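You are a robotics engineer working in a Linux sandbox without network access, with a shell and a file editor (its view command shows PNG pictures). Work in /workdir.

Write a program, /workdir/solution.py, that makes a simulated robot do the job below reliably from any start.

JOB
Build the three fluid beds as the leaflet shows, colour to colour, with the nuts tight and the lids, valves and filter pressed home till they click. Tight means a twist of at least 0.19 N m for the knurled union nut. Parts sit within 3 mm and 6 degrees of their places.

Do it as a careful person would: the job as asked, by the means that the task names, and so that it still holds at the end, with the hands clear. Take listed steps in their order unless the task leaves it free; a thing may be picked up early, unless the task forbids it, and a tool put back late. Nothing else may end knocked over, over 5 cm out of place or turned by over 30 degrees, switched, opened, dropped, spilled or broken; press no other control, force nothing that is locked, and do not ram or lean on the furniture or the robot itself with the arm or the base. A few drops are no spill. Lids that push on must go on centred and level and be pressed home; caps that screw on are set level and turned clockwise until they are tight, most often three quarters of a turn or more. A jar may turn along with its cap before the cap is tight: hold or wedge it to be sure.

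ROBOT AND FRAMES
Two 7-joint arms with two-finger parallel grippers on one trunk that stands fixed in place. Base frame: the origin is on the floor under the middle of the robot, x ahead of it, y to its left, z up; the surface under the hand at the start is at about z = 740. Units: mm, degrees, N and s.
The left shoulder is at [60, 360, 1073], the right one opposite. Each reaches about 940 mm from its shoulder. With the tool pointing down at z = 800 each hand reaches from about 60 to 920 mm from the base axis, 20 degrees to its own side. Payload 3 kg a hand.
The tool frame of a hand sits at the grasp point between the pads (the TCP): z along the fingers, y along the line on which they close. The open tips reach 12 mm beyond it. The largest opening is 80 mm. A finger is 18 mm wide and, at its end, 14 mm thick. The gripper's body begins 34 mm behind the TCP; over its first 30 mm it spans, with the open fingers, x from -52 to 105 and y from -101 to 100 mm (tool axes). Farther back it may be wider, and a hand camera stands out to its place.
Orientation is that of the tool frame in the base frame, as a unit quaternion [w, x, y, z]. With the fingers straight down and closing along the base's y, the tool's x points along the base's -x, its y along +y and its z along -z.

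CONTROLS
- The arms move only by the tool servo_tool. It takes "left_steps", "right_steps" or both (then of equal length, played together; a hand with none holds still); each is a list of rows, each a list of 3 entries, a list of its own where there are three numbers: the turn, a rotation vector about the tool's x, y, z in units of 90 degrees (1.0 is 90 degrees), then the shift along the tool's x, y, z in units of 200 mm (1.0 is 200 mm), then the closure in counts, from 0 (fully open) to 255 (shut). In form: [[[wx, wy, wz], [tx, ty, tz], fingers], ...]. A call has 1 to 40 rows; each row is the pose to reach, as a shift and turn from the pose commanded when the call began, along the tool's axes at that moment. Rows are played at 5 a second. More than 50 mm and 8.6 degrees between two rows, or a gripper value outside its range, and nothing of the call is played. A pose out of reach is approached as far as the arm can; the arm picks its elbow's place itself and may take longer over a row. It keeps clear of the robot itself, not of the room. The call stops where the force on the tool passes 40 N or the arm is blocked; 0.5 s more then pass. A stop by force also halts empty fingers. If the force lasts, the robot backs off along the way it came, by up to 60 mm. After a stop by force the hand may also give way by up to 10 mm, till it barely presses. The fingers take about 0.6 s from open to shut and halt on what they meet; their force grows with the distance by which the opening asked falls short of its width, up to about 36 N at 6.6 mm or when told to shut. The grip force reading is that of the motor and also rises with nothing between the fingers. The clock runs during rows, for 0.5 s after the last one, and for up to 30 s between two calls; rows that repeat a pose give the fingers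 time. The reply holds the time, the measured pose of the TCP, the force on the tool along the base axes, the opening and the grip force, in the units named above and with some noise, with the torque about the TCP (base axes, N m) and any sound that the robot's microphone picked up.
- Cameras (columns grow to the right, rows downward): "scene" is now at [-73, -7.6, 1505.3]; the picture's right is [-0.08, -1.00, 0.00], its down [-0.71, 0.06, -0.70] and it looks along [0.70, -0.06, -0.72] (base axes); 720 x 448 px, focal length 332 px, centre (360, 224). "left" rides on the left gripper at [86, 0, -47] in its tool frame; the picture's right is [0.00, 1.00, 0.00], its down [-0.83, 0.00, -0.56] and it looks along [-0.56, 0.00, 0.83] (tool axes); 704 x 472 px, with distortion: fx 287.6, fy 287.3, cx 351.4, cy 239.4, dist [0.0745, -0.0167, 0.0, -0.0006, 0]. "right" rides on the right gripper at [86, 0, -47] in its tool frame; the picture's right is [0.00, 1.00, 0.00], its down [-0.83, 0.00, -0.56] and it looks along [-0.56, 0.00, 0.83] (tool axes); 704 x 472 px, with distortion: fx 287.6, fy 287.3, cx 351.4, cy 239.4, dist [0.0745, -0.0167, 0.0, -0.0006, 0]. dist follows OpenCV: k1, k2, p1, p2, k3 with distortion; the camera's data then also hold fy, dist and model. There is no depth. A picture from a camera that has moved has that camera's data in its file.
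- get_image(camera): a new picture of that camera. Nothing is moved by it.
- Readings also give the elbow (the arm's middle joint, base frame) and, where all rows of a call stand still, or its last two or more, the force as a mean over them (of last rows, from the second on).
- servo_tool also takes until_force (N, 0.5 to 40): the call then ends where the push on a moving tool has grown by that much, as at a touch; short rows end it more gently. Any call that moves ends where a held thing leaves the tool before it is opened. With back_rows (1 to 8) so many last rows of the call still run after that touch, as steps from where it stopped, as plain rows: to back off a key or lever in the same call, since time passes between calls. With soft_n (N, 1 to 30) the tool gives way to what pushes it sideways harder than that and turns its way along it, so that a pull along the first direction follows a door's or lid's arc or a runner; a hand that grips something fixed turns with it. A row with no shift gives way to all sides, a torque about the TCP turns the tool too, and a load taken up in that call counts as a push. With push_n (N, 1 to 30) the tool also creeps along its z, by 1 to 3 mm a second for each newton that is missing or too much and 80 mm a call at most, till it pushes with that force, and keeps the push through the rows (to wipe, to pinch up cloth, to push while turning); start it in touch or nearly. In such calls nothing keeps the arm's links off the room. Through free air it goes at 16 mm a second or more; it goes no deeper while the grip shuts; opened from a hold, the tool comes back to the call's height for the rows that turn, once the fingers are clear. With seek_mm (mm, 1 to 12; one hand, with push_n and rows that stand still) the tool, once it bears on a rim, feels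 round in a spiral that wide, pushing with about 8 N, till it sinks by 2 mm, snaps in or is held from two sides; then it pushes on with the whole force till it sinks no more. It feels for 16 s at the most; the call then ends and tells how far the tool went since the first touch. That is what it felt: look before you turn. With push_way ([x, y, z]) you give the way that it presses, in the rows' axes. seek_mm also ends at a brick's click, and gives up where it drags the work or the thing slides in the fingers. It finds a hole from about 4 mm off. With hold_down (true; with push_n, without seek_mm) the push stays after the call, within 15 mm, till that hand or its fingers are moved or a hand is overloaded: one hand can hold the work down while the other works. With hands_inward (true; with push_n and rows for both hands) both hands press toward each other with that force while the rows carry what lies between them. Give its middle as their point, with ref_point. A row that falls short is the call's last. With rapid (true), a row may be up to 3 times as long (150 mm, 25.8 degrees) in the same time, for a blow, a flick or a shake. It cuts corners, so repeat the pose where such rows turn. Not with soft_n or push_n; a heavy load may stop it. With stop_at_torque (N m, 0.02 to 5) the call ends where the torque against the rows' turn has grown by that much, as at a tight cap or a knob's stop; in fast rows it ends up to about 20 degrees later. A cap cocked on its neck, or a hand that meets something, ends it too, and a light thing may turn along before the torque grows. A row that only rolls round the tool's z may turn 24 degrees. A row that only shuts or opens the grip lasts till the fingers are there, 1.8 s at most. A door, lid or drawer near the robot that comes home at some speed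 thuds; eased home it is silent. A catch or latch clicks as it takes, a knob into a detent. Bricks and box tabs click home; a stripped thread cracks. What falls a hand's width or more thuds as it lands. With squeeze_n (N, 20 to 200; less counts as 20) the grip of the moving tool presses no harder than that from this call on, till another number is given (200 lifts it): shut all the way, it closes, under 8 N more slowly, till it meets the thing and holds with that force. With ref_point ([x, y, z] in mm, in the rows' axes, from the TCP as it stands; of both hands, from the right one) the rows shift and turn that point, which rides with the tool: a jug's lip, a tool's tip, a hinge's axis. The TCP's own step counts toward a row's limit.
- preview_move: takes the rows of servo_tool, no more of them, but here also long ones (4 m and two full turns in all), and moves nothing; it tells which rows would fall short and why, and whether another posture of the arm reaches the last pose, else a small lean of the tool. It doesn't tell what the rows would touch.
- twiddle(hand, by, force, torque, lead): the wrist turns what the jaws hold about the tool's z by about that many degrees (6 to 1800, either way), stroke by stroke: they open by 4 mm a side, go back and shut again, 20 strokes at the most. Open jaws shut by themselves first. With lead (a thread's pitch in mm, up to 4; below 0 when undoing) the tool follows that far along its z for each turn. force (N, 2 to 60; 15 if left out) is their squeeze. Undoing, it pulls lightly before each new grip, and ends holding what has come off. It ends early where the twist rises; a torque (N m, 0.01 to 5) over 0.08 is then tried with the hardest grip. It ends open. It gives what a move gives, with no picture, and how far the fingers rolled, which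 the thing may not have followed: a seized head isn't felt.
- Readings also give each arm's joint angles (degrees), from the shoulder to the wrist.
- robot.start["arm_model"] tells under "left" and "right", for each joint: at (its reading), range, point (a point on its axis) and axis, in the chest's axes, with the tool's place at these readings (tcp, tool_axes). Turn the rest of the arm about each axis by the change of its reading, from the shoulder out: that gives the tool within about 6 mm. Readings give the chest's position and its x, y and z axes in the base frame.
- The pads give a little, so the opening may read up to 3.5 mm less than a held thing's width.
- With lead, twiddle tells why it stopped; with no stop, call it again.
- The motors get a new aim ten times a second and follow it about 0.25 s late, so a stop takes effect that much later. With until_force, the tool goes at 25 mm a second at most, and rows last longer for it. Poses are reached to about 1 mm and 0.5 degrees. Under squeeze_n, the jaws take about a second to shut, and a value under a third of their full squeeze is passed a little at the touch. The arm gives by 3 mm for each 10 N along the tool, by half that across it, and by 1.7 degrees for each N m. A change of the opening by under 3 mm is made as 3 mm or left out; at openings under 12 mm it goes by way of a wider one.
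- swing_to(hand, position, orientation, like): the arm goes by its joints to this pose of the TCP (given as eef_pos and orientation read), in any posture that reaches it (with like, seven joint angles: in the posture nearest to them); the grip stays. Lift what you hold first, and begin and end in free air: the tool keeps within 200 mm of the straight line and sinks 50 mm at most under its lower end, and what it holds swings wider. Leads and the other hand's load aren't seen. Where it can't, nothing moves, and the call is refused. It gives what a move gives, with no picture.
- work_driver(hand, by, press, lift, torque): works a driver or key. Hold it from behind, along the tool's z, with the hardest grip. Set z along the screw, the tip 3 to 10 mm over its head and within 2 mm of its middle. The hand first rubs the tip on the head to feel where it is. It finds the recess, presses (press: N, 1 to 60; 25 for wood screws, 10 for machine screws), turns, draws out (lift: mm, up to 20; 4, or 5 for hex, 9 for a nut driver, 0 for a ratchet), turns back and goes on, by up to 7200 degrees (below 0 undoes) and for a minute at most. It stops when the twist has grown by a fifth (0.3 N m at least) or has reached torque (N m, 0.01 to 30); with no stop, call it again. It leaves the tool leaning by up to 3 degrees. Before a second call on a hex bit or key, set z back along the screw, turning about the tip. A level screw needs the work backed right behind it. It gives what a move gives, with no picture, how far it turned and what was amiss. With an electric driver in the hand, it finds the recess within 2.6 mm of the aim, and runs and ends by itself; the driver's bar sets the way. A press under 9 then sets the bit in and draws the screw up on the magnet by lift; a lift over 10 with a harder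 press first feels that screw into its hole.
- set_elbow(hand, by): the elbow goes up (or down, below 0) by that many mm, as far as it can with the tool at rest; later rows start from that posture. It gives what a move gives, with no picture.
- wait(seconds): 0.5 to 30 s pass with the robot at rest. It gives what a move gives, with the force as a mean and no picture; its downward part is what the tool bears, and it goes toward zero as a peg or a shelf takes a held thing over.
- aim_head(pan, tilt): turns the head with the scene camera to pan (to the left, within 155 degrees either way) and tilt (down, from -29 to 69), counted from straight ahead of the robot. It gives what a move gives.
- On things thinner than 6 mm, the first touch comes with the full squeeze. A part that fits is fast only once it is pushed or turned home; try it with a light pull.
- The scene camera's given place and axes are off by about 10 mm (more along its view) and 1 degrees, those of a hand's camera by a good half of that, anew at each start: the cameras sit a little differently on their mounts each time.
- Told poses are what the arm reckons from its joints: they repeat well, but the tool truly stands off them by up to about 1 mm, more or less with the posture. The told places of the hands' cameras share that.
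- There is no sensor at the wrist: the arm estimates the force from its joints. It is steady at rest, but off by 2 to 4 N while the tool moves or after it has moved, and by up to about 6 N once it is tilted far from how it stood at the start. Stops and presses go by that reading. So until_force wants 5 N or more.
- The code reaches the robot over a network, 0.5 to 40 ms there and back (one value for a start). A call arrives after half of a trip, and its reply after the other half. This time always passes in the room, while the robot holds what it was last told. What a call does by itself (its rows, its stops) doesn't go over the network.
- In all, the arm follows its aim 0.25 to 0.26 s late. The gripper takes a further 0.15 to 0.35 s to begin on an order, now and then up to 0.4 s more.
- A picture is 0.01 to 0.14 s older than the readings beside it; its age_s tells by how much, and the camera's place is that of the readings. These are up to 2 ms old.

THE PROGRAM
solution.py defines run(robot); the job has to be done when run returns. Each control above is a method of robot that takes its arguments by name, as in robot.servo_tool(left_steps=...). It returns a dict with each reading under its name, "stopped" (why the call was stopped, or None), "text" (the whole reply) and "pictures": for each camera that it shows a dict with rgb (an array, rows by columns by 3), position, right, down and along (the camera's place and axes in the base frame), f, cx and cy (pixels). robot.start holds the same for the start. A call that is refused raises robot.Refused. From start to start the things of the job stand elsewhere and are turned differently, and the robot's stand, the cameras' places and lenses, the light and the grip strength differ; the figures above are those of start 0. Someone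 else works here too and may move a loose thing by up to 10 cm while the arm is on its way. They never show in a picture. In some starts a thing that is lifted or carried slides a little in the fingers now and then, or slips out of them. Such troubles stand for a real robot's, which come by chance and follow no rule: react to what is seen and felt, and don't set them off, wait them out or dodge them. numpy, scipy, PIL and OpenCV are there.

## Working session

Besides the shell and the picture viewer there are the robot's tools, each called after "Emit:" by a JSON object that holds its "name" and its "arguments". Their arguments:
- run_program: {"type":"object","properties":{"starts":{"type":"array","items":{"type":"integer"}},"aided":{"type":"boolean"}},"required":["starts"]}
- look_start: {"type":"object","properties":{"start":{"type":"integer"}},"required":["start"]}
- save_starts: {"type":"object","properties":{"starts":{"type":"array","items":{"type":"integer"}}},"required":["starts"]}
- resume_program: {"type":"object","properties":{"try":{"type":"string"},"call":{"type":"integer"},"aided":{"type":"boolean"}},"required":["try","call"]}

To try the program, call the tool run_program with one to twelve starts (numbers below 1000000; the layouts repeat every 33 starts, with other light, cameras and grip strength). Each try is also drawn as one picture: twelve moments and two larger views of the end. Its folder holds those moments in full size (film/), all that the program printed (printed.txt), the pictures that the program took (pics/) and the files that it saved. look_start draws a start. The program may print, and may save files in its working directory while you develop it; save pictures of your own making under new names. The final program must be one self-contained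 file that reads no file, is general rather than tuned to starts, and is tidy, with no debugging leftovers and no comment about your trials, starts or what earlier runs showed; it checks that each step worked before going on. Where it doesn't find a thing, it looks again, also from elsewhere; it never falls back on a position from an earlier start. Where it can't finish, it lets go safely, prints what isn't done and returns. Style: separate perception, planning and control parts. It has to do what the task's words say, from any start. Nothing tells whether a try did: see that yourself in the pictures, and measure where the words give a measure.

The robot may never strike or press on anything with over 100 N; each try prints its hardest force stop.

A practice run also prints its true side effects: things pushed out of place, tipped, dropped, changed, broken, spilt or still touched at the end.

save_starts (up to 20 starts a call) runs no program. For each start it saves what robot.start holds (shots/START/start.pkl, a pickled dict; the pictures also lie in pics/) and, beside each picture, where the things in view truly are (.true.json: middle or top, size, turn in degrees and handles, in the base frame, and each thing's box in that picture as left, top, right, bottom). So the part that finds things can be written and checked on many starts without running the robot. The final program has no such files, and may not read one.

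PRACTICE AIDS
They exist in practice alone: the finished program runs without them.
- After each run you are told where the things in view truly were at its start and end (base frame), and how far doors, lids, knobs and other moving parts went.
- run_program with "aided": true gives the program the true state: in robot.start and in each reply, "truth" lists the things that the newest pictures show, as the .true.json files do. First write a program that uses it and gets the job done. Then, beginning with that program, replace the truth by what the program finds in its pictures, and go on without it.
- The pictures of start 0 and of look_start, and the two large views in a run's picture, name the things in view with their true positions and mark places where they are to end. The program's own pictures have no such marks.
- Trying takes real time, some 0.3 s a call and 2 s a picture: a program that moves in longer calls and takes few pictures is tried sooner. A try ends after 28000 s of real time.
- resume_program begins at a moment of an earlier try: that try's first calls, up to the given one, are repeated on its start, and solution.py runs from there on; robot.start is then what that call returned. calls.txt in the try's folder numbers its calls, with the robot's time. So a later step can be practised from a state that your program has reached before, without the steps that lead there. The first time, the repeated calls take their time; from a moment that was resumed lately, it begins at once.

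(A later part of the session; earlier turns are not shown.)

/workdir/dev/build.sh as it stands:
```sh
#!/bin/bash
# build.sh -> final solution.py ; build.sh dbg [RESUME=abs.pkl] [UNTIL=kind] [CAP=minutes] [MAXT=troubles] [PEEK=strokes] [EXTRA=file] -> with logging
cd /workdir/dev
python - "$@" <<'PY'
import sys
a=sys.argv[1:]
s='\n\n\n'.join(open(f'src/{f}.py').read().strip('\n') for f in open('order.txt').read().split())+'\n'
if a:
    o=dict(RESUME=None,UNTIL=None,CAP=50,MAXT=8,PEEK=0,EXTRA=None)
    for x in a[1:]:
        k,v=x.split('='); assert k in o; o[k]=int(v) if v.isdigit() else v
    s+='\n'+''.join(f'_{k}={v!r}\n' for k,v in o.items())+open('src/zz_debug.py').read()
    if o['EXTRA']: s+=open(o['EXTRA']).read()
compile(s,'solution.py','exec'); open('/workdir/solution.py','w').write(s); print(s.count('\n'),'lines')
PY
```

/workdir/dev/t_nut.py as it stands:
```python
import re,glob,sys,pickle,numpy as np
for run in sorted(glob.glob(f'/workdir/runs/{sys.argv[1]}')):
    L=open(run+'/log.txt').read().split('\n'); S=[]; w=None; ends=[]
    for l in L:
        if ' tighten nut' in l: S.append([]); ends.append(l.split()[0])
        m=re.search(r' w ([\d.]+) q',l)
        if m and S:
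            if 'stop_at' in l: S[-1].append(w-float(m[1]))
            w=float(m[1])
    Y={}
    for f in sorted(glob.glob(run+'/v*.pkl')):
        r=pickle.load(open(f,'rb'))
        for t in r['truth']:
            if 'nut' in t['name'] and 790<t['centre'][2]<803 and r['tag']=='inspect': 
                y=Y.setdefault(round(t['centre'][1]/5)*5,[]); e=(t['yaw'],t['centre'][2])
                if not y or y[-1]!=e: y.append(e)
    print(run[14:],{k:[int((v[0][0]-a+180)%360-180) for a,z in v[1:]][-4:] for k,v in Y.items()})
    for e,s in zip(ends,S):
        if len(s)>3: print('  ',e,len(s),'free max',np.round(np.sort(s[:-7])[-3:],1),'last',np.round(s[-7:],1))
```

```bash
cd /workdir/dev; tail -8 /tmp/b.txt; pkill -f t_meas; ./build.sh dbg CAP=80 MAXT=25; python -m pyflakes ../solution.py 2>/dev/null | head; cat summ.sh
```

```text
028_start1/v0392.pkl nut [-0.86  2.03  0.54] 0 0 0 [] 0.1s
028_start10/v1053.pkl green lid [-0.79  0.08  1.56] 17 0 0 [] 0.1s
028_start11/v0398.pkl nut [-1.2   0.18  2.19] 0 0 0 [] 0.1s
028_start11/v0422.pkl nut [-0.25 -0.08  2.19] 0 0 0 [] 0.1s
028_start11/v0478.pkl nut [-0.26  0.37  2.19] 0 0 0 ['0.40'] 4.9s
028_start11/v0502.pkl nut [0.07 0.75 2.19] 0 0 0 [] 0.1s
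028_start12/v1005.pkl purple lid [-0.4   0.14  1.06] 10 0 0 [] 0.1s
92 measured
2545 lines
#!/bin/bash
# summ.sh 021 : troubles, stops, sounds per run
for d in /workdir/runs/$1_start*; do echo "== $(basename $d) $(tail -1 $d/printed.txt) | $(grep CKPT $d/log.txt | tail -1 | tr -s ' ') | aside $(grep -c put_down\  $d/log.txt) tamp $(grep -c ' tamp ' $d/log.txt) strokes $(grep -c twist $d/log.txt)"
grep -E "TROUBLE|REFUSED|Error|passed its limit|blocked|left the tool|heard: [^s]|out of reach" $d/log.txt | sed 's/ q \[[^]]*\]//; s/  */ /g; s/(the readings.*one//; s/stopped in //' | cut -c1-${2:-150} | head -${3:-14}; done
```

Emit:
{"name": "run_program", "arguments": {"starts": [0,1,9,10], "aided": true}}

```text
start 0: the program ran to its end; ended at 2715 s after 1541 calls; force stops 0; side effects: none; picture: runs/029_start0/film.png
truly, at the start (base frame, mm): porous disc middle [746.0, 100.0, 745.0], turned 138.0 degrees; sealing ring middle [517.0, 212.0, 744.0], turned 179.0 degrees; powder tube middle [726.0, -350.0, 771.0], turned -117.0 degrees; porous disc middle [675.0, 189.0, 745.0], turned -154.0 degrees; sealing ring middle [795.0, 178.0, 744.0], turned 143.0 degrees; powder tube middle [732.0, -222.0, 771.0], turned 163.0 degrees; porous disc middle [772.0, 403.0, 745.0], turned 10.0 degrees; sealing ring middle [544.0, 58.0, 744.0], turned -47.0 degrees; powder tube middle [837.0, -392.0, 771.0], turned 141.0 degrees; knurled union nut middle [585.0, -277.0, 749.0], turned 64.0 degrees; dust lid middle [500.0, -21.0, 747.0], turned 178.0 degrees; needle valve middle [654.0, 137.0, 748.0], turned 101.0 degrees; knurled union nut middle [540.0, -404.0, 749.0], turned -170.0 degrees; dust lid middle [798.0, 257.0, 747.0], turned 78.0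 degrees; needle valve middle [536.0, 57.0, 752.0], turned 5.0 degrees; knurled union nut middle [650.0, -439.0, 749.0], turned 91.0 degrees
truly, at the end (base frame, mm): powder tube middle [677.0, 80.0, 820.0], turned -131.0 degrees; powder tube middle [677.0, -16.0, 820.0], turned 134.0 degrees; powder tube middle [677.0, -110.0, 820.0], turned 126.0 degrees; knurled union nut middle [677.0, 80.0, 792.0], turned 79.0 degrees; dust lid middle [677.0, 80.0, 847.0], turned 117.0 degrees; needle valve middle [613.0, -15.0, 777.0], turned -56.0 degrees; knurled union nut middle [677.0, -15.0, 792.0], turned -137.0 degrees; dust lid middle [677.0, -16.0, 847.0], turned 108.0 degrees; needle valve middle [612.0, 80.0, 777.0], turned 113.0 degrees; knurled union nut middle [677.0, -110.0, 792.0], turned 123.0 degrees; dust lid middle [677.0, -110.0, 847.0], turned 170.0 degrees; needle valve middle [613.0, -110.0, 777.0], turned -153.0 degrees; air filter middle [643.0, -173.0, 787.0], turned 174.0 degrees
Trying again: there is no free way for the left hand.
Trying again: there is no free way for the left hand.
Trying again: the right arm was stopped: stopped in row 6 (right hand): the held thing left the tool; the commanded pose is now the measured one.
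Trying again: the left arm was stopped: stopped in row 6 (left hand): the held thing left the tool; the commanded pose is now the measured one.
Trying again: the left arm was stopped: stopped in row 8 (left hand): the held thing left the tool; the commanded pose is now the measured one.
Trying again: the valve can't be taken as planned.
The three fluid beds are built.
real 2957 cpu 649

start 1: the program ran to its end; ended at 2199 s after 1322 calls; force stops 0; side effects: none; picture: runs/029_start1/film.png
truly, at the start (base frame, mm): porous disc middle [516.0, 170.0, 745.0], turned 71.0 degrees; sealing ring middle [830.0, 255.0, 744.0], turned 67.0 degrees; powder tube middle [456.0, -468.0, 771.0], turned -160.0 degrees; porous disc middle [553.0, 295.0, 745.0], turned 138.0 degrees; sealing ring middle [746.0, 366.0, 744.0], turned 120.0 degrees; powder tube middle [588.0, -248.0, 771.0], turned -75.0 degrees; porous disc middle [799.0, 155.0, 745.0], turned -153.0 degrees; sealing ring middle [594.0, 184.0, 744.0], turned -109.0 degrees; powder tube middle [505.0, 25.0, 771.0], turned -51.0 degrees; knurled union nut middle [721.0, -314.0, 749.0], turned -30.0 degrees; dust lid middle [697.0, 55.0, 747.0], turned 88.0 degrees; needle valve middle [658.0, -208.0, 748.0], turned -8.0 degrees; knurled union nut middle [443.0, -167.0, 749.0], turned -116.0 degrees; dust lid middle [668.0, 231.0, 747.0], turned 106.0 degrees; needle valve middle [689.0, -150.0, 748.0], turned -120.0 degrees; knurled union nut middle [601.0, -393.0, 749.0], turned 48.0 degrees
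truly, at the end (base frame, mm): powder tube middle [627.0, 80.0, 820.0], turned -159.0 degrees; powder tube middle [627.0, -15.0, 820.0], turned -104.0 degrees; powder tube middle [627.0, -110.0, 820.0], turned 10.0 degrees; knurled union nut middle [627.0, -15.0, 792.0], turned -14.0 degrees; dust lid middle [627.0, 80.0, 847.0], turned 73.0 degrees; needle valve middle [563.0, -110.0, 777.0], turned 126.0 degrees; knurled union nut middle [627.0, 80.0, 792.0], turned -116.0 degrees; dust lid middle [627.0, -15.0, 847.0], turned 136.0 degrees; needle valve middle [563.0, -15.0, 777.0], turned 166.0 degrees; knurled union nut middle [627.0, -110.0, 792.0], turned 81.0 degrees; dust lid middle [627.0, -110.0, 847.0], turned -175.0 degrees; needle valve middle [563.0, 80.0, 777.0], turned 165.0 degrees; air filter middle [593.0, -173.0, 787.0], turned -54.0 degrees
Trying again: the fingers met something beside the valve.
The three fluid beds are built.
real 2453 cpu 432

start 9: the program ran to its end; ended at 2714 s after 1604 calls; force stops 0; side effects: none; picture: runs/029_start9/film.png
truly, at the start (base frame, mm): porous disc middle [426.0, 239.0, 745.0], turned 43.0 degrees; sealing ring middle [533.0, 104.0, 744.0], turned 104.0 degrees; powder tube middle [647.0, -246.0, 771.0], turned -47.0 degrees; porous disc middle [677.0, 466.0, 745.0], turned -91.0 degrees; sealing ring middle [789.0, 122.0, 744.0], turned -140.0 degrees; powder tube middle [903.0, -304.0, 771.0], turned -169.0 degrees; porous disc middle [517.0, 196.0, 745.0], turned 150.0 degrees; sealing ring middle [757.0, 354.0, 744.0], turned -160.0 degrees; powder tube middle [452.0, -114.0, 771.0], turned 102.0 degrees; knurled union nut middle [491.0, 20.0, 749.0], turned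 -102.0 degrees; dust lid middle [922.0, 291.0, 747.0], turned 129.0 degrees; needle valve middle [720.0, 259.0, 748.0], turned 32.0 degrees; knurled union nut middle [687.0, -404.0, 749.0], turned -5.0 degrees; dust lid middle [644.0, 264.0, 747.0], turned 61.0 degrees; needle valve middle [842.0, 28.0, 748.0], turned -26.0 degrees; knurled union nut middle [808.0, -373.0, 749.0], turned -35.0 degrees
truly, at the end (base frame, mm): powder tube middle [677.0, 130.0, 820.0], turned -78.0 degrees; powder tube middle [677.0, 35.0, 820.0], turned 101.0 degrees; powder tube middle [677.0, -60.0, 820.0], turned 57.0 degrees; knurled union nut middle [677.0, 130.0, 792.0], turned -87.0 degrees; dust lid middle [677.0, 130.0, 847.0], turned -156.0 degrees; needle valve middle [613.0, 35.0, 777.0], turned -165.0 degrees; knurled union nut middle [677.0, -60.0, 792.0], turned 25.0 degrees; dust lid middle [677.0, 35.0, 847.0], turned 90.0 degrees; needle valve middle [613.0, 130.0, 777.0], turned 112.0 degrees; knurled union nut middle [677.0, 35.0, 792.0], turned -3.0 degrees; dust lid middle [677.0, -60.0, 847.0], turned -114.0 degrees; needle valve middle [614.0, -61.0, 778.0], turned 170.0 degrees; air filter middle [643.0, -123.0, 787.0], turned -175.0 degrees
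Trying again: the filter is not held as planned.
Trying again: the right arm was stopped: stopped in row 4 (right hand): the held thing left the tool; the commanded pose is now the measured one.
The three fluid beds are built.
real 2783 cpu 465

start 10: the program ran to its end; ended at 2306 s after 1395 calls; force stops 0; side effects: none; picture: runs/029_start10/film.png
truly, at the start (base frame, mm): porous disc middle [544.0, 380.0, 745.0], turned 24.0 degrees; sealing ring middle [715.0, 59.0, 744.0], turned -36.0 degrees; powder tube middle [516.0, -141.0, 771.0], turned 139.0 degrees; porous disc middle [779.0, 163.0, 745.0], turned -12.0 degrees; sealing ring middle [488.0, -9.0, 744.0], turned -71.0 degrees; powder tube middle [626.0, -423.0, 771.0], turned -35.0 degrees; porous disc middle [540.0, 204.0, 745.0], turned -120.0 degrees; sealing ring middle [787.0, 326.0, 744.0], turned 168.0 degrees; powder tube middle [937.0, -318.0, 771.0], turned 108.0 degrees; knurled union nut middle [764.0, -306.0, 749.0], turned 1.0 degrees; dust lid middle [509.0, 93.0, 747.0], turned 178.0 degrees; needle valve middle [899.0, 237.0, 748.0], turned 49.0 degrees; knurled union nut middle [606.0, -248.0, 749.0], turned 21.0 degrees; dust lid middle [694.0, -17.0, 747.0], turned 95.0 degrees; needle valve middle [674.0, 144.0, 748.0], turned -83.0 degrees; knurled union nut middle [852.0, -320.0, 749.0], turned 128.0 degrees
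truly, at the end (base frame, mm): powder tube middle [627.0, 80.0, 820.0], turned 94.0 degrees; powder tube middle [626.0, -15.0, 820.0], turned -50.0 degrees; powder tube middle [627.0, -110.0, 820.0], turned -11.0 degrees; knurled union nut middle [627.0, -15.0, 792.0], turned 16.0 degrees; dust lid middle [627.0, 80.0, 847.0], turned -168.0 degrees; needle valve middle [563.0, 80.0, 777.0], turned -168.0 degrees; knurled union nut middle [627.0, 80.0, 792.0], turned 21.0 degrees; dust lid middle [626.0, -15.0, 847.0], turned -115.0 degrees; needle valve middle [563.0, -15.0, 777.0], turned -33.0 degrees; knurled union nut middle [627.0, -110.0, 792.0], turned 147.0 degrees; dust lid middle [627.0, -110.0, 847.0], turned 158.0 degrees; needle valve middle [563.0, -110.0, 777.0], turned -166.0 degrees; air filter middle [593.0, -173.0, 787.0], turned -142.0 degrees
Trying again: the fingers missed the ring.
Trying again: the fingers missed the ring.
Trying again: the left arm was stopped: stopped in row 7 (left hand): the held thing left the tool; the commanded pose is now the measured one.
The three fluid beds are built.
real 2406 cpu 368
```

```bash
cd /workdir/dev; ./summ.sh 029; timeout 200 python t_nut.py '029_*'; grep -c NOWAY ../runs/029_*/log.txt; cp -r src bak/src_run029
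```

```text
== 029_start0 real 2957 cpu 649 | 1537 2709 CKPT 19 3 | aside 11 tamp 0 strokes 201
 230 365 . set_e l 0 [525.1 56.8 794.9] F [-0.2 -0.7 -1.3] Mz -0.15 w 16.7 left hand out of reach, approached as far as the arm can: row 1
 237 407 TROUBLE there is no free way for the left hand
 239 427 . set_e l 0 [525.2 57. 969.9] F [ 0.9 0. -1. ] Mz 0.13 w 16.7 left hand out of reach, approached as far as the arm can: row 1
 246 469 TROUBLE there is no free way for the left hand
 354 712 . servo r 18 [ 759.2 -119.9 829.1] F [-0.6 1.8 -0.7] Mz 0.05 w 28.0 STOP row 6 (right hand): the held thing left the tool; the commanded pose
 355 713 TROUBLE the right arm was stopped: row 6 (right hand): the held thing left the tool; the commanded pose is now the measured one
1290 2272 . servo l 14 [517.7 92.6 786.3] F [ 1.4 -1.3 -1.1] Mz -0.08 w 0.0 STOP row 6 (left hand): the held thing left the tool; the commanded pose i
1291 2273 TROUBLE the left arm was stopped: row 6 (left hand): the held thing left the tool; the commanded pose is now the measured one
1326 2353 . servo l 19 [534.6 85.1 786.8] F [-0.2 -1.3 -1.4] Mz -0.06 w 0.0 STOP row 8 (left hand): the held thing left the tool; the commanded pose i
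1327 2354 TROUBLE the left arm was stopped: row 8 (left hand): the held thing left the tool; the commanded pose is now the measured one
1441 2552 TROUBLE the valve can't be taken as planned
== 029_start1 real 2453 cpu 432 | 1318 2193 CKPT 19 3 | aside 6 tamp 0 strokes 187
1244 2075 TROUBLE the fingers met something beside the valve
== 029_start10 real 2406 cpu 368 | 1391 2300 CKPT 19 3 | aside 5 tamp 0 strokes 201
 200 294 TROUBLE the fingers missed the ring
 219 326 TROUBLE the fingers missed the ring
1236 2017 . servo l 28 [563.6 165.5 858.8] F [-0.6 2.8 -1.9] Mz 0.27 w 0.0 STOP row 7 (left hand): the held thing left the tool; the commanded pose is
1237 2019 TROUBLE the left arm was stopped: row 7 (left hand): the held thing left the tool; the commanded pose is now the measured one
== 029_start9 real 2783 cpu 465 | 1600 2707 CKPT 19 3 | aside 8 tamp 3 strokes 197
 260 402 TROUBLE the filter is not held as planned
1523 2601 . servo r 4 [605.5 -59. 804.3] F [-1.7 -0.3 1.5] Mz 0.34 w 0.0 STOP row 4 (right hand): the held thing left the tool; the commanded pose is 
1523 2601 TROUBLE the right arm was stopped: row 4 (right hand): the held thing left the tool; the commanded pose is now the measured one
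029_start0 {80: [0], -15: [-2], -110: [-1]}
   475 45 free max [0.6 0.7 1. ] last [1.4 1.3 1.7 1.4 1.6 1.6 1.2]
   632 111 free max [0.4 0.4 0.9] last [ 0.3  0.7 -0.3  1.   1.1  0.5  0.5]
   1011 45 free max [0.4 0.5 1.4] last [0.2 0.4 1.1 0.  0.2 0.5 0.8]
029_start1 {80: [0], -15: [0], -110: [-2]}
   405 36 free max [0.5 0.7 1.1] last [ 1.6  1.3  1.5  1.1  0.  -0.2  1.1]
   529 110 free max [0.7 0.7 0.9] last [0.  0.  0.  0.2 0.  0.  0. ]
   896 41 free max [0.4 0.6 1.3] last [1.1 1.7 1.5 2.  0.9 1.5 0.2]
029_start10 {80: [0], -15: [-1], -110: [-3]}
   404 45 free max [0.6 0.7 0.9] last [0.  0.1 0.1 0.2 0.1 0.1 1.3]
   553 110 free max [0.8 0.8 0.9] last [0.5 0.  0.3 0.2 0.  0.2 0.1]
   920 46 free max [0.6 1.6 1.7] last [ 1.4 -0.1  1.4  0.9  1.5  1.1  0.8]
029_start9 {130: [0], 35: [-2], -60: [0]}
   491 39 free max [0.6 0.6 0.9] last [0.9 0.6 0.6 0.9 0.6 1.2 1.2]
   749 112 free max [0.9 0.9 1.2] last [0.  0.9 0.6 0.9 0.6 0.9 0.9]
   1116 46 free max [0.3 0.3 0.3] last [0.  0.  0.6 0.  0.  0.  0.9]
../runs/029_start0/log.txt:6
../runs/029_start1/log.txt:0
../runs/029_start10/log.txt:0
../runs/029_start9/log.txt:0
```

View /workdir/runs/029_start9/film.png

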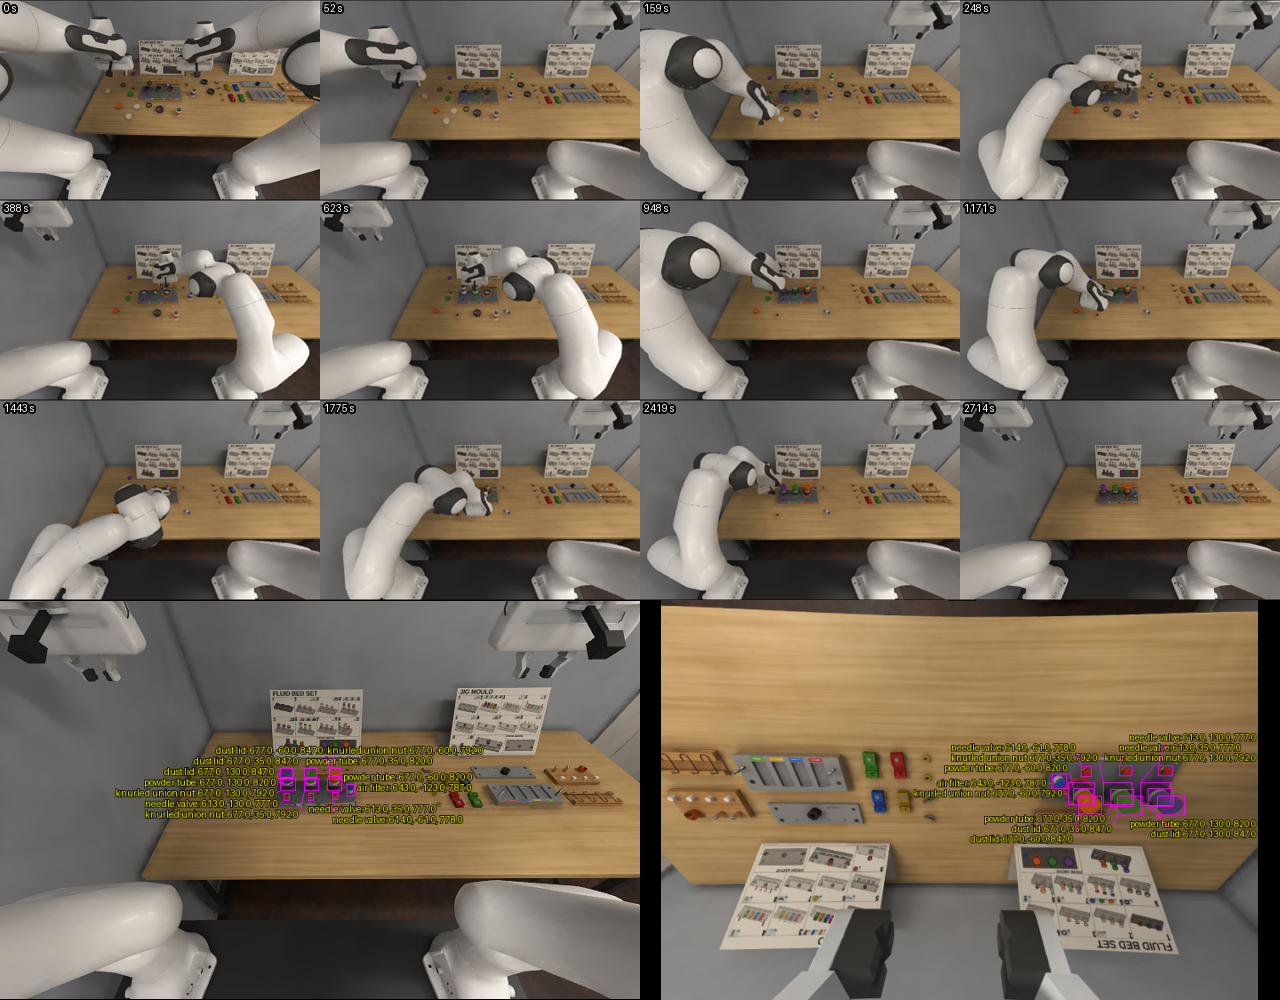

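```bash
cd /workdir/dev; cat raw.sh; ./raw.sh 029_start9 1512 1562 | cut -c1-190
```

```text
#!/bin/bash
# raw.sh RUN from to : log lines with joints
awk -v a=$2 -v b=$3 '$1>=a && $1<=b' /workdir/runs/$1/log.txt | grep -v " comb " | sed 's/  */ /g; s/\[ /[/g; s/ \]/]/g; s/ Mz [^ ]*//; s/stopped in //; s/the force on the tool changed by as much as was asked.*/touch/; s/; the commanded pose.*//; s/^ //' | cut -d' ' -f1,3- | cut -c1-${W:-170}
1512 . servo r 2 [524.6 -56.7 865.2] F [-1.8 0. 1.2] w 29.4 q [21 28 12 109 -5 63 7] 
1513 . servo r 7 [487.6 -74.5 803.5] F [-3.3 0.7 -0.1] w 29.4 q [24 46 11 92 -5 90 6] 
1514 look take
1514 measure valve [474.9 -82.6 749.2] t84 h31 right
1514 -> valve [475.2 -82.5 749.2] t84 h32 true [613.0, 35.0, 777.0] tilt 0 err [-137.8 -117.5 -27.8]
1514 grip valve [475.2 -82.5 749.2] t84 h32 
1515 . servo r 10 until_f [487.8 -74.2 758.4] F [-4.7 -0.2 0.4] w 29.4 q [24 52 11 89 -6 87 6] 
1516 . servo r 1 [487.9 -74.2 758.6] F [-4.6 -0.2 0.3] w 29.4 q [24 52 11 89 -6 87 6] 
1517 . servo r 3 [487.9 -75.2 758.5] F [-3.4 -0.3 -0.2] w 29.4 q [24 52 11 90 -6 87 6] 
1518 . servo r 2 [487.9 -75.2 758.5] F [-3.3 -0.3 -0.2] w 16.8 q [24 52 11 90 -6 87 6] 
1519 . servo r 3 until_f [487.8 -75.4 788.8] F [-2.8 0.4 -1.5] w 16.8 q [24 48 11 91 -6 89 6] 
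1519 held valve [3.2 0. 17.1] t143 h-180 right yaw 32 lean -47 open 29
1519 insert valve [-64. -95. 9.3] t0 h0
1519 line_up valve [-64. -95. 9.3] t0 h0
1520 . servo r 15 [606.3 -59.7 818.8] F [-2.5 0. 0.5] w 16.8 q [71 43 -42 127 -15 -11 60] 
1521 . servo r 2 [606.6 -59.7 818.3] F [-2.5 -0.1 0.6] w 16.8 q [71 43 -42 127 -15 -11 60] 
1522 look line_up
1522 inhand valve [3.2 0. 17.1] -> [2.3 -0.2 16.9] swing 0.2 tilt 0.2 true [613.0, 35.0, 777.0] tilt 0 err [1.9 -94.9 26.3]
1522 lined aim [613.8 -59.4 778.] nominal [613.9 -59.9 778.3] depth 8.4
1523 . servo r 4 [605.5 -59. 804.3] F [-1.7 -0.3 1.5] w 0.0 q [71 46 -42 127 -14 -12 61] STOP row 4 (right hand): the held thing left the tool
1523 TROUBLE the right arm was stopped: row 4 (right hand): the held thing left the tool
1524 . servo r 5 [605.5 -59.1 804.4] F [-1.5 -0.8 1.6] w 0.0 q [71 46 -42 127 -14 -12 61] 
1524 find_missing
1524 check valve [-64. -95. 9.3] t0 h0
1524 inspect valve [-64. -95. 9.3] t0 h0
1525 . servo r 7 [611.7 -60.8 873.5] F [-0.9 0.8 0.4] w 0.0 q [16 25 11 123 -18 15 17] 
1526 look inspect
1526 seen valve [613.8 -59.6 798.1] t7 h-55 rise 19.4 true [613.0, 35.0, 777.0] tilt 0 err [0.8 -94.6 21.1]
1526 tamp valve [613.8 -59.6 798.1] t7 h-55 796.347960690804
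1527 . servo r 6 [613.9 -59.8 843.5] F [-1.7 1.1 1.5] w 0.0 q [12 33 17 109 -14 40 2] 
1528 . servo r 28 until_f [614.5 -59. 816.5] F [-2.1 -0.6 2.9] w 0.0 q [13 36 16 108 -16 37 3] STOP row 24 (right hand): touch
1529 . servo r 3 [615.2 -59.3 816.] F [-0.8 0.1 10.3] w 0.0 q [13 36 16 108 -16 37 3] 
1530 . servo r 4 [616. -58.7 815.4] F [-1.2 -1.2 15.] w 0.0 q [13 37 16 108 -16 37 3] 
1531 . servo r 4 [616.5 -58.3 814.9] F [0.5 -0.7 20.3] w 0.0 q [13 37 16 108 -16 36 4] 
1532 . servo r 3 [616.5 -58.9 814.3] F [2.7 -0.7 25.3] w 0.0 q [13 36 16 109 -16 36 4] 
1533 . servo r 3 [614.7 -59.3 813.9] F [4. -1.1 27.5] w 0.0 q [13 36 16 109 -16 35 4] 
1534 . servo r 2 [614.6 -59.2 813.9] F [4.1 -1.2 29.1] w 0.0 q [13 36 15 109 -16 35 4] 
1535 . servo r 2 [614.8 -58.5 814.] F [2.8 -0.6 33.3] w 0.0 q [13 36 15 109 -16 35 4] 
1536 . servo r 4 [608.3 -59.4 815.] F [-2.6 1. 5.9] w 0.0 q [13 36 16 110 -16 36 3] 
1537 . servo r 3 [608.8 -60.2 848.2] F [-1.9 1.1 -0.6] w 0.0 q [12 32 17 110 -14 40 2] 
1538 . servo r 2 [608.8 -60.2 848.1] F [-1.9 1.1 -0.4] w 60.0 q [12 32 17 110 -14 40 2] 
1538 inspect valve [-64. -95. 9.3] t0 h0
1539 . servo r 6 [611.3 -61.1 872.4] F [-1.9 0.1 0.5] w 60.0 q [16 25 11 122 -18 16 17] 
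1540 look inspect
1540 seen valve [613.6 -59.5 789.] t12 h-26 rise 10.3 true [613.0, 35.0, 777.0] tilt 0 err [0.6 -94.5 12.]
1540 tamp valve [613.6 -59.5 789.] t12 h-26 796.347960690804
1541 . servo r 2 [611.3 -61.1 872.4] F [-2. 0. 0.6] w 0.0 q [16 25 11 122 -18 16 17] 
1542 . servo r 6 [612.7 -60.2 834.] F [-1.7 0.3 0.8] w 0.0 q [13 34 16 109 -14 40 4] 
1543 . servo r 3 [613.7 -59.4 836.] F [-1.8 0.2 0.6] w 0.0 q [13 34 16 109 -15 39 4] 
1544 . servo r 23 until_f [614.3 -58.9 815.6] F [-1.9 1.4 0.] w 0.0 q [14 36 15 108 -15 37 5] STOP row 18 (right hand): touch
1545 . servo r 3 [614.3 -58.6 815.4] F [-2.8 0.2 7.] w 0.0 q [14 36 15 108 -16 37 5] 
1546 . servo r 4 [614.3 -58.9 815.3] F [-4.7 0.1 14.9] w 0.0 q [14 36 15 108 -16 37 5] 
1547 . servo r 3 [615.3 -58.4 815.] F [-6.4 -0.5 22.1] w 0.0 q [14 37 15 108 -16 37 5] 
1548 . servo r 3 [615.5 -58.4 814.9] F [-3.9 0.5 25.1] w 0.0 q [14 37 15 108 -16 36 5] 
1549 . servo r 3 [615.4 -58.4 814.9] F [-3.5 0.2 28.8] w 0.0 q [14 36 15 108 -16 36 5] 
1550 . servo r 2 [615.4 -58.4 814.8] F [-3.6 0. 30.4] w 0.0 q [14 36 15 108 -16 36 5] 
1551 . servo r 2 [613.1 -58.8 813.4] F [-6.3 -1.6 31.7] w 0.0 q [14 36 15 109 -16 36 5] 
1552 . servo r 2 [613.1 -58.7 813.4] F [-9.5 -2.4 34.3] w 0.0 q [14 36 15 109 -16 36 5] 
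1553 . servo r 4 [610.8 -61.2 813.3] F [-1.7 2. 0.1] w 0.0 q [13 36 15 109 -15 37 5] 
1554 . servo r 3 [611. -61. 848.2] F [-2.2 0.6 -0.3] w 0.0 q [13 32 17 110 -14 40 4] 
1555 . servo r 2 [610.8 -61. 848.4] F [-2.2 0.5 -0.2] w 59.4 q [13 32 17 110 -14 40 4] 
1555 inspect valve [-64. -95. 9.3] t0 h0
1556 . servo r 6 [611.8 -60.9 873.7] F [-1.5 0.6 0.3] w 59.4 q [16 25 11 123 -18 15 17] 
1557 look inspect
1557 seen valve [613.7 -59.7 785.] t12 h-47 rise 6.3 true [613.0, 35.0, 777.0] tilt 0 err [0.7 -94.7 8.]
1557 tamp valve [613.7 -59.7 785.] t12 h-47 796.347960690804
1558 . servo r 2 [611.8 -60.9 873.6] F [-1.6 0.5 0.3] w 0.0 q [16 25 11 123 -18 15 17] 
1559 . servo r 7 [612.9 -60. 831.2] F [-2.2 -0.2 0.5] w 0.0 q [11 35 18 109 -16 39 -4] 
1560 . servo r 3 [614.1 -60. 831.2] F [-2.5 0.6 0.1] w 0.0 q [11 35 18 109 -16 39 -5] 
1561 . servo r 3 [614.1 -60. 831.2] F [-2.5 0.7 0.] w 0.0 q [11 35 18 109 -16 39 -5] 
1562 . servo r 3 [614.1 -60. 831.3] F [-2.6 0.5 -0.1] w 0.0 q [11 35 18 109 -16 39 -4] 
```

```bash
cd /workdir/dev; ./raw.sh 029_start0 226 256 | cut -c1-200; ls ../runs/029_start0/noway*; timeout 300 python t_route.py 029_start0:229
```

```text
226 . servo l 3 [526.4 56.5 765.6] F [0.1 -1.1 -0.7] w 28.6 q [33 32 -1 128 -24 13 59] 
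227 . servo l 3 [525.5 56.7 765.6] F [0.4 -1.3 -0.4] w 28.6 q [33 32 -1 128 -24 13 59] 
228 . servo l 2 [525.5 56.7 765.5] F [0.5 -1.3 0.] w 16.7 q [33 32 -1 128 -24 13 59] 
229 . servo l 3 until_f [525.1 56.9 795.] F [-0.2 -0.7 -1.5] w 16.7 q [31 28 0 129 -23 16 57] 
229 held valve [-7.7 -0. 13.8] t135 h-0 left yaw 4 lean 10 open 29
229 put_down 6.5
229 NOWAY 16 s
230 . set_e l 0 [525.1 56.8 794.9] F [-0.2 -0.7 -1.3] w 16.7 q [31 28 0 129 -23 16 57] left hand out of reach, approached as far as the arm can: row 1
230 NOWAY 17 s
231 . servo l 8 [524.5 57.1 970.6] F [0.1 0.2 -2.] w 16.7 q [27 5 7 130 -11 37 46] 
232 . servo l 1 [525.4 57.1 970.3] F [-0.1 0.1 -1.7] w 16.7 q [27 6 7 130 -11 37 46] 
233 . swing l 0 [525. 56.9 969.8] F [0.9 0. -1.2] w 16.7 q [33 8 0 124 0 48 33] 
233 NOWAY 18 s
234 . servo l 5 [525.2 57. 969.9] F [1. -0.1 -1.1] w 16.7 q [33 8 0 124 0 48 33] 
235 . servo l 1 [525.2 57. 969.9] F [0.9 -0.1 -1.1] w 16.7 q [33 8 0 124 0 48 33] 
236 . servo l 1 [525.2 57. 969.9] F [0.9 -0.1 -1.1] w 16.7 q [33 8 0 124 0 48 33] 
237 . swing l 0 [525.2 57. 969.9] F [0.9 -0.1 -1.2] w 16.7 q [33 8 0 124 0 48 33] 
237 TROUBLE there is no free way for the left hand
238 . servo l 5 [525.2 57. 969.9] F [0.9 0. -1.1] w 16.7 q [33 8 0 124 0 48 33] 
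238 put_down 6.5
238 NOWAY 17 s
239 . set_e l 0 [525.2 57. 969.9] F [0.9 0. -1.] w 16.7 q [33 8 0 124 0 48 33] left hand out of reach, approached as far as the arm can: row 1
239 NOWAY 18 s
240 . servo l 1 [525.2 57. 969.9] F [0.8 -0.1 -1.1] w 16.7 q [33 8 0 124 0 48 33] 
241 . servo l 1 [525.2 57. 969.9] F [0.8 -0.1 -1.1] w 16.7 q [33 8 0 124 0 48 33] 
242 . swing l 0 [525.2 57. 969.9] F [0.8 -0.1 -1.1] w 16.7 q [33 8 0 124 0 48 33] 
242 NOWAY 18 s
243 . servo l 5 [525.2 57. 969.9] F [0.8 -0.1 -1.1] w 16.7 q [33 8 0 124 0 48 33] 
244 . servo l 1 [525.2 57. 969.9] F [0.8 -0.1 -1.2] w 16.7 q [33 8 0 124 0 48 33] 
245 . servo l 1 [525.2 57. 969.9] F [0.8 -0.1 -1.2] w 16.7 q [33 8 0 124 0 48 33] 
246 . swing l 0 [525.2 57. 969.9] F [0.7 -0.1 -1.2] w 16.7 q [33 8 0 124 0 48 33] 
246 TROUBLE there is no free way for the left hand
247 . servo l 5 [525.2 57. 969.9] F [0.8 -0.2 -1.1] w 16.7 q [33 8 0 124 0 48 33] 
247 put_down 6.5
248 . servo l 30 [451.5 102.7 785.1] F [0.4 -1. 0.4] w 16.7 q [-2 26 30 140 -37 21 -97] 
249 . servo l 11 [451.8 104.9 785.5] F [-0.3 -2.9 -0.4] w 16.7 q [-17 46 45 116 -15 66 -142] 
250 . servo l 9 until_f [451. 104.6 763.3] F [-1. -2.8 -0.4] w 16.7 q [-16 49 43 115 -17 65 -141] 
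251 . servo l 1 [451.1 104.7 763.4] F [-0.9 -2.7 -0.4] w 16.7 q [-16 49 43 115 -17 65 -141] 
252 . servo l 2 [451.1 104.7 763.4] F [-1. -2.7 -0.1] w 26.6 q [-16 49 43 115 -17 65 -141] 
253 . servo l 2 [451.8 105.1 780.5] F [-0.9 -2.3 -0.3] w 26.6 q [-17 47 45 116 -16 66 -141] 
253 find_missing
253 fit ring [0. -95. 17.] t0 h0
253 take ring [543.3 58. 743.6] t0 h0 
254 . servo l 8 [451.5 105.1 970.2] F [-3.4 -1.6 1.2] w 26.6 q [-29 26 60 115 -1 85 -144] 
255 . servo l 1 [460.1 104.9 970.3] F [-2.8 -2.4 1.3] w 26.6 q [-28 28 59 113 -2 86 -144] 
256 . swing l 0 [460.1 104.9 970.] F [0.1 -0.8 -0.6] w 26.6 q [27 -4 6 140 1 44 32] 
../runs/029_start0/noway229.pkl
../runs/029_start0/noway230.pkl
../runs/029_start0/noway233.pkl
../runs/029_start0/noway238.pkl
../runs/029_start0/noway239.pkl
../runs/029_start0/noway242.pkl
[-164.  -99. -164.    6. -164.  -33. -209.] [164.  99. 164. 174. 164. 179. 119.]
q [ 31.  28.   0. 129. -23.  16.  57.] yaw 3.5783347044522316 -150.0 best (array([   1.53,   32.06,   18.41,  123.55,   23.28,   54.72, -148.92]), np.float64(50.45102256394506)) stretch 476.0083156693081
0 [469.37 131.85 785.13] wall [ -50.   75.   68.  121.  -45.   65. -102.] 22 24 pace 12 [ -50.   75.   68.  121.  -45.   65. -102.]
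1 [469.37 101.9  785.13] wall [ 35.  23.  -5. 142. -28.   8.  62.] 4 34 pace 15 [ -38.   54.   56.  124.  -20.   54. -119.]
2 [514.37  56.9  785.13] wall [ -27.   58.   56.  110.  -17.   58. -115.] 28 34 pace 9 [ -38.   53.   56.  124.  -18.   53. -119.]
34 [424.37 236.9  785.13] pace [ 35.  17. -22. 159. -39.  -5.  57.] 10 44 pace 29 [ -39.   55.   57.  124.  -21.   54. -118.]
39 [379.37 146.9  785.13] pace [ 40.  15. -12. 158. -35.   2.  68.] 9 41 pace 27 [ -39.   54.   57.  124.  -20.   54. -118.]
48 [424.37 281.9  785.13] pace [ 30.  17. -23. 160. -39.  -7.  51.] 11 47 pace 32 [ -40.   55.   57.  124.  -22.   54. -117.]
50 [379.37 191.9  785.13] raised [ -39.   54.   57.  124.  -21.   54. -118.] 71.27489386580208
56 [424.37 326.9  785.13] raised [ -39.   55.   57.  124.  -21.   54. -117.] 69.7483031856172
59 [379.37 236.9  785.13] raised [ -39.   54.   56.  124.  -20.   54. -118.] 73.2496697165356
{'wall': 75, 'pace': 4, 'raised': 11}
```

```bash
cd /workdir/dev; ./raw.sh 029_start9 1563 1575 | cut -c1-190; echo; ./raw.sh 029_start1 1238 1256 | cut -c1-170; echo;  ./raw.sh 029_start10 192 202 | cut -c1-170;  ./raw.sh 029_start10 212 220 | cut -c1-170; grep -A12 "^ 23[0-9].*grip ring" ../runs/029_start10/log.txt | sed 's/  */ /g' | cut -c1-140 | head -10
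```

```text
1563 . servo r 19 until_f [613.4 -59.4 813.4] F [-2.5 0.5 1.1] w 0.0 q [12 37 17 108 -17 37 -4] STOP row 16 (right hand): touch
1564 . servo r 3 [613.6 -58.9 813.3] F [-5.2 -0.4 9.] w 0.0 q [12 37 17 108 -17 37 -4] 
1565 . servo r 4 [613.9 -58.1 813.] F [-7.2 0.1 16.8] w 0.0 q [12 37 17 108 -17 37 -4] 
1566 . servo r 3 [613.9 -58.3 812.9] F [-8.1 1. 24.1] w 0.0 q [12 37 17 108 -17 37 -4] 
1567 . servo r 3 [614. -58.3 812.8] F [-8.6 1.1 26.1] w 0.0 q [12 37 17 108 -17 37 -4] 
1568 . servo r 2 [612.5 -59.4 809.4] F [-8. 1.8 23.7] w 0.0 q [12 37 17 108 -17 37 -4] heard: snap
1569 . servo r 3 [611.6 -62. 809.5] F [-2.9 0.7 0.] w 0.0 q [12 37 17 109 -17 37 -4] 
1570 . servo r 3 [612. -63.1 843.8] F [-1.5 0.4 -0.3] w 0.0 q [11 33 18 110 -16 40 -5] 
1571 . servo r 2 [611.8 -62.7 843.8] F [-1.4 -0.1 0.1] w 60.0 q [11 33 18 109 -16 40 -5] 
1571 fit valve [-64. -95. 9.3] t0 h0
1571 CKPT 18 3
1571 persist filter [-34. -158. 18.8] t0 h0
1571 find_missing
1571 fit filter [-34. -158. 18.8] t0 h0
1571 take filter [498.5 -205.6 753.9] t90 h60 
1572 . servo r 2 [611.8 -62.6 843.8] F [-1.3 0. 0.] w 80.1 q [11 33 18 109 -16 40 -5] 
1573 . servo r 7 [526.2 -158.2 870.5] F [-2.4 0.8 -1.] w 80.1 q [8 20 19 122 -21 58 -19] 
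1574 look take
1574 measure filter [498.5 -205.6 753.9] t90 h60 right
1574 -> filter [500.6 -202.9 753.8] t90 h57 
1575 . servo r 2 [526.2 -158.2 870.5] F [-2.2 0.6 -1.] w 37.5 q [8 20 19 122 -21 58 -19] 

1238 . servo r 14 [427.4 -119.4 864.4] F [-1.4 0.1 -3.] w 80.1 q [30 10 8 140 -24 46 -34] 
1239 look take
1239 measure valve [427.8 -174.4 747.7] t84 h90 right
1239 -> valve [424.9 -175.6 747.8] t84 h95 true [425.0, -176.0, 748.0] tilt 84 err [-0.1 0.4 -0.2]
1240 . servo r 2 [427.4 -119.5 864.4] F [-1.5 0.1 -3.] w 29.3 q [30 10 8 140 -24 46 -34] 
1241 . servo r 7 [423.9 -161.2 801.9] F [-2.4 1. -1.9] w 29.3 q [37 25 5 132 -43 64 -20] 
1242 look take
1242 measure valve [424.9 -175.6 747.8] t84 h95 right
1242 -> valve [425. -175.7 747.8] t84 h95 true [425.0, -176.0, 748.0] tilt 84 err [-0. 0.3 -0.2]
1242 grip valve [425. -175.7 747.8] t84 h95 
1243 . servo r 10 until_f [423.7 -161.4 767.5] F [-2.9 -0.8 -4.5] w 29.3 q [37 30 4 130 -45 62 -17] STOP row 9 (right hand): touch
1244 . servo r 1 [423.5 -161.6 797.6] F [-2.2 0.9 -3.1] w 29.3 q [37 26 5 132 -43 64 -19] 
1244 TROUBLE the fingers met something beside the valve
1244 find_missing
1244 fit valve [-64. -95. 9.3] t0 h0
1244 set_aside valve [425. -175.7 747.8] t84 h95
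1244 take valve [425. -175.7 747.8] t84 h95 
1245 . servo r 2 [423.5 -161.4 797.6] F [-2.5 1. -3.] w 80.1 q [37 26 5 131 -43 64 -19] 
1246 . servo r 7 [419.5 -120.7 864.1] F [-2.4 -1.1 -2.2] w 80.1 q [29 8 9 142 -26 44 -36] 
1247 look take
1247 measure valve [425. -175.7 747.8] t84 h95 right
1247 -> valve [424.8 -175.4 747.8] t84 h95 true [425.0, -176.0, 748.0] tilt 84 err [-0.2 0.6 -0.2]
1248 . servo r 2 [419.5 -120.7 864.] F [-2.5 -1. -2.1] w 28.8 q [29 8 9 142 -26 45 -36] 
1249 . servo r 6 [423.7 -163.5 799.4] F [-2.1 -0.5 -0.7] w 28.8 q [17 14 10 153 -10 14 -59] 
1250 look take
1250 measure valve [424.8 -175.4 747.8] t84 h95 right
1250 -> valve [424.3 -174.8 747.8] t84 h95 true [425.0, -176.0, 748.0] tilt 84 err [-0.7 1.2 -0.2]
1250 grip valve [424.3 -174.8 747.8] t84 h95 
1251 . servo r 11 until_f [423.9 -163.3 754.6] F [-1.2 -1.1 0.2] w 28.8 q [21 23 4 150 -15 7 -56] 
1252 . servo r 1 [423.8 -163.2 754.6] F [-1.3 -1. 0.2] w 28.8 q [21 23 4 150 -15 7 -56] 
1253 . servo r 3 [422.8 -163.3 754.8] F [-1.2 -1.5 -0.1] w 28.8 q [21 23 4 150 -15 7 -55] 
1254 . servo r 2 [422.8 -163.3 754.8] F [-1.2 -1.4 -0.2] w 16.5 q [21 23 4 150 -15 7 -55] 
1255 . servo r 3 until_f [422.7 -163.4 784.2] F [-1.3 -1.4 -1.9] w 16.5 q [18 17 8 152 -12 11 -57] 
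1255 held valve [11.5 -0. 7.1] t97 h180 right yaw -265 lean 0 open 29
1255 put_down 6.5
1256 . servo r 16 [438.4 -173.8 777.1] F [-2.8 -0.5 -2.5] w 16.5 q [38 19 -9 150 13 12 17] 

192 look take
192 measure ring [487.2 -7.8 745.] t0 h0 right
192 -> ring [487.2 -7.6 745.] t0 h0 true [488.0, -9.0, 744.0] tilt 0 err [-0.8 1.4 1.]
192 grip ring [487.2 -7.6 745.] t0 h0 
193 . servo r 11 until_f [504.1 -16. 758.] F [-0.6 -1. 1.3] w 19.5 q [20 36 16 122 -23 25 -7] 
194 . servo r 1 [504.3 -15.7 759.9] F [-1.1 -0.5 -0.2] w 19.5 q [20 36 16 122 -22 25 -7] 
195 . servo r 3 [503. -16.8 758.9] F [-0.5 -0.5 -0.4] w 19.5 q [20 36 16 122 -23 25 -6] 
196 . servo r 3 [503. -16.8 758.9] F [-0.5 -0.4 -0.4] w 19.5 q [20 36 16 122 -23 25 -6] 
197 . servo r 3 [503.2 -17.4 759.3] F [-1. -0.1 -1.2] w 19.5 q [19 36 16 122 -22 25 -7] 
198 . servo r 2 [503.4 -17.3 760.5] F [-2. -0.7 3.1] w 0.1 q [19 36 16 122 -22 25 -7] 
199 . servo r 2 [503.4 -17.5 759.4] F [-1. -0.2 0.1] w 19.1 q [19 36 16 122 -22 25 -7] 
200 . servo r 2 [503.4 -17.2 774.9] F [-0.6 1.3 -1.5] w 19.1 q [18 34 17 123 -21 26 -8] 
200 TROUBLE the fingers missed the ring
200 find_missing
200 look_round [487.2 -7.6 745.]
201 . servo r 2 [492.5 -11.2 775.5] F [-24.3 7.6 5.7] w 76.8 q [19 33 18 123 -21 26 -7] 
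202 . servo r 12 [539.8 -7.3 928.3] F [-0.2 0.5 -0.6] w 80.0 q [20 28 15 101 4 69 32] 
212 look take
212 measure ring [486.3 -7.2 745.] t0 h0 right
212 -> ring [486.4 -7.1 745.] t0 h0 true [487.0, -8.0, 744.0] tilt 0 err [-0.6 0.9 1.]
212 grip ring [486.4 -7.1 745.] t0 h0 
213 . servo r 11 until_f [503.5 -15.2 757.9] F [0.1 1.3 0.7] w 20.0 q [17 37 19 121 -26 25 -4] 
214 . servo r 1 [503. -15.3 759.6] F [-0.3 1.2 -0.3] w 20.0 q [17 37 19 122 -26 26 -4] 
215 . servo r 3 [503. -16.4 759.3] F [-0.3 1.6 -0.2] w 20.0 q [17 37 18 121 -26 26 -4] 
216 . servo r 3 [502.7 -16.6 759.3] F [-0.4 1.1 -0.3] w 20.0 q [17 36 19 122 -26 25 -4] 
217 . servo r 2 [502.2 -16.4 760.5] F [-1.3 1.7 3.9] w 0.0 q [17 36 19 122 -26 26 -4] 
218 . servo r 2 [502.1 -16.6 758.4] F [-0.7 1.6 0.9] w 19.0 q [17 37 19 122 -26 25 -4] 
219 . servo r 2 [502.7 -16.3 773.5] F [-0.3 1.7 -0.3] w 19.0 q [16 35 20 122 -25 27 -5] 
219 TROUBLE the fingers missed the ring
219 find_missing
219 look_round [486.4 -7.1 745.]
220 . servo r 2 [492.7 -11.3 774.6] F [-23.3 6.3 6.4] w 77.1 q [17 34 20 123 -25 27 -4] 
 231 349 grip ring [486.3 -6.6 745. ] t0 h0 
 232 350 . servo r 3 [503.1 -15.1 804.3] F [-0.1 0.5 -0.1] Mz 0.03 w 20.0 q [ 10 32 26 123 -26 31 -4] 
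 233 351 . servo r 3 [501.8 -16.2 804.4] F [ 0.5 1. -0.2] Mz -0.02 w 20.0 q [ 10 32 26 123 -26 31 -4] 
 234 354 . servo r 11 until_f [502.1 -16. 757. ] F [-0.2 1. 0.9] Mz 0.03 w 20.0 q [ 14 38 22 121 -31 26 -1] 
 235 355 . servo r 1 [501.9 -16.1 758.9] F [ 0.3 1.4 -0.2] Mz -0.12 w 20.0 q [ 14 37 22 121 -31 26 -1] 
 236 356 . servo r 3 [502. -16.2 758.8] F [-0.3 1.7 -0.8] Mz -0.07 w 20.0 q [ 13 38 22 121 -30 27 -1] 
 237 358 . servo r 2 [502.3 -15.6 758.4] F [ 0.5 2.2 -1.1] Mz -0.15 w 6.2 q [ 14 38 22 121 -30 27 -1] 
 238 359 . servo r 3 until_f [502.1 -15.8 788.5] F [ 1.1 0.4 -1.7] Mz -0.21 w 6.2 q [ 12 34 24 122 -28 30 -3] 
 238 359 held ring [ 0.2 18.5 13.4] t180 h0 right yaw 60 lean 0 open 19
 238 359 insert ring [ 0. -95. 17.] t0 h0
```

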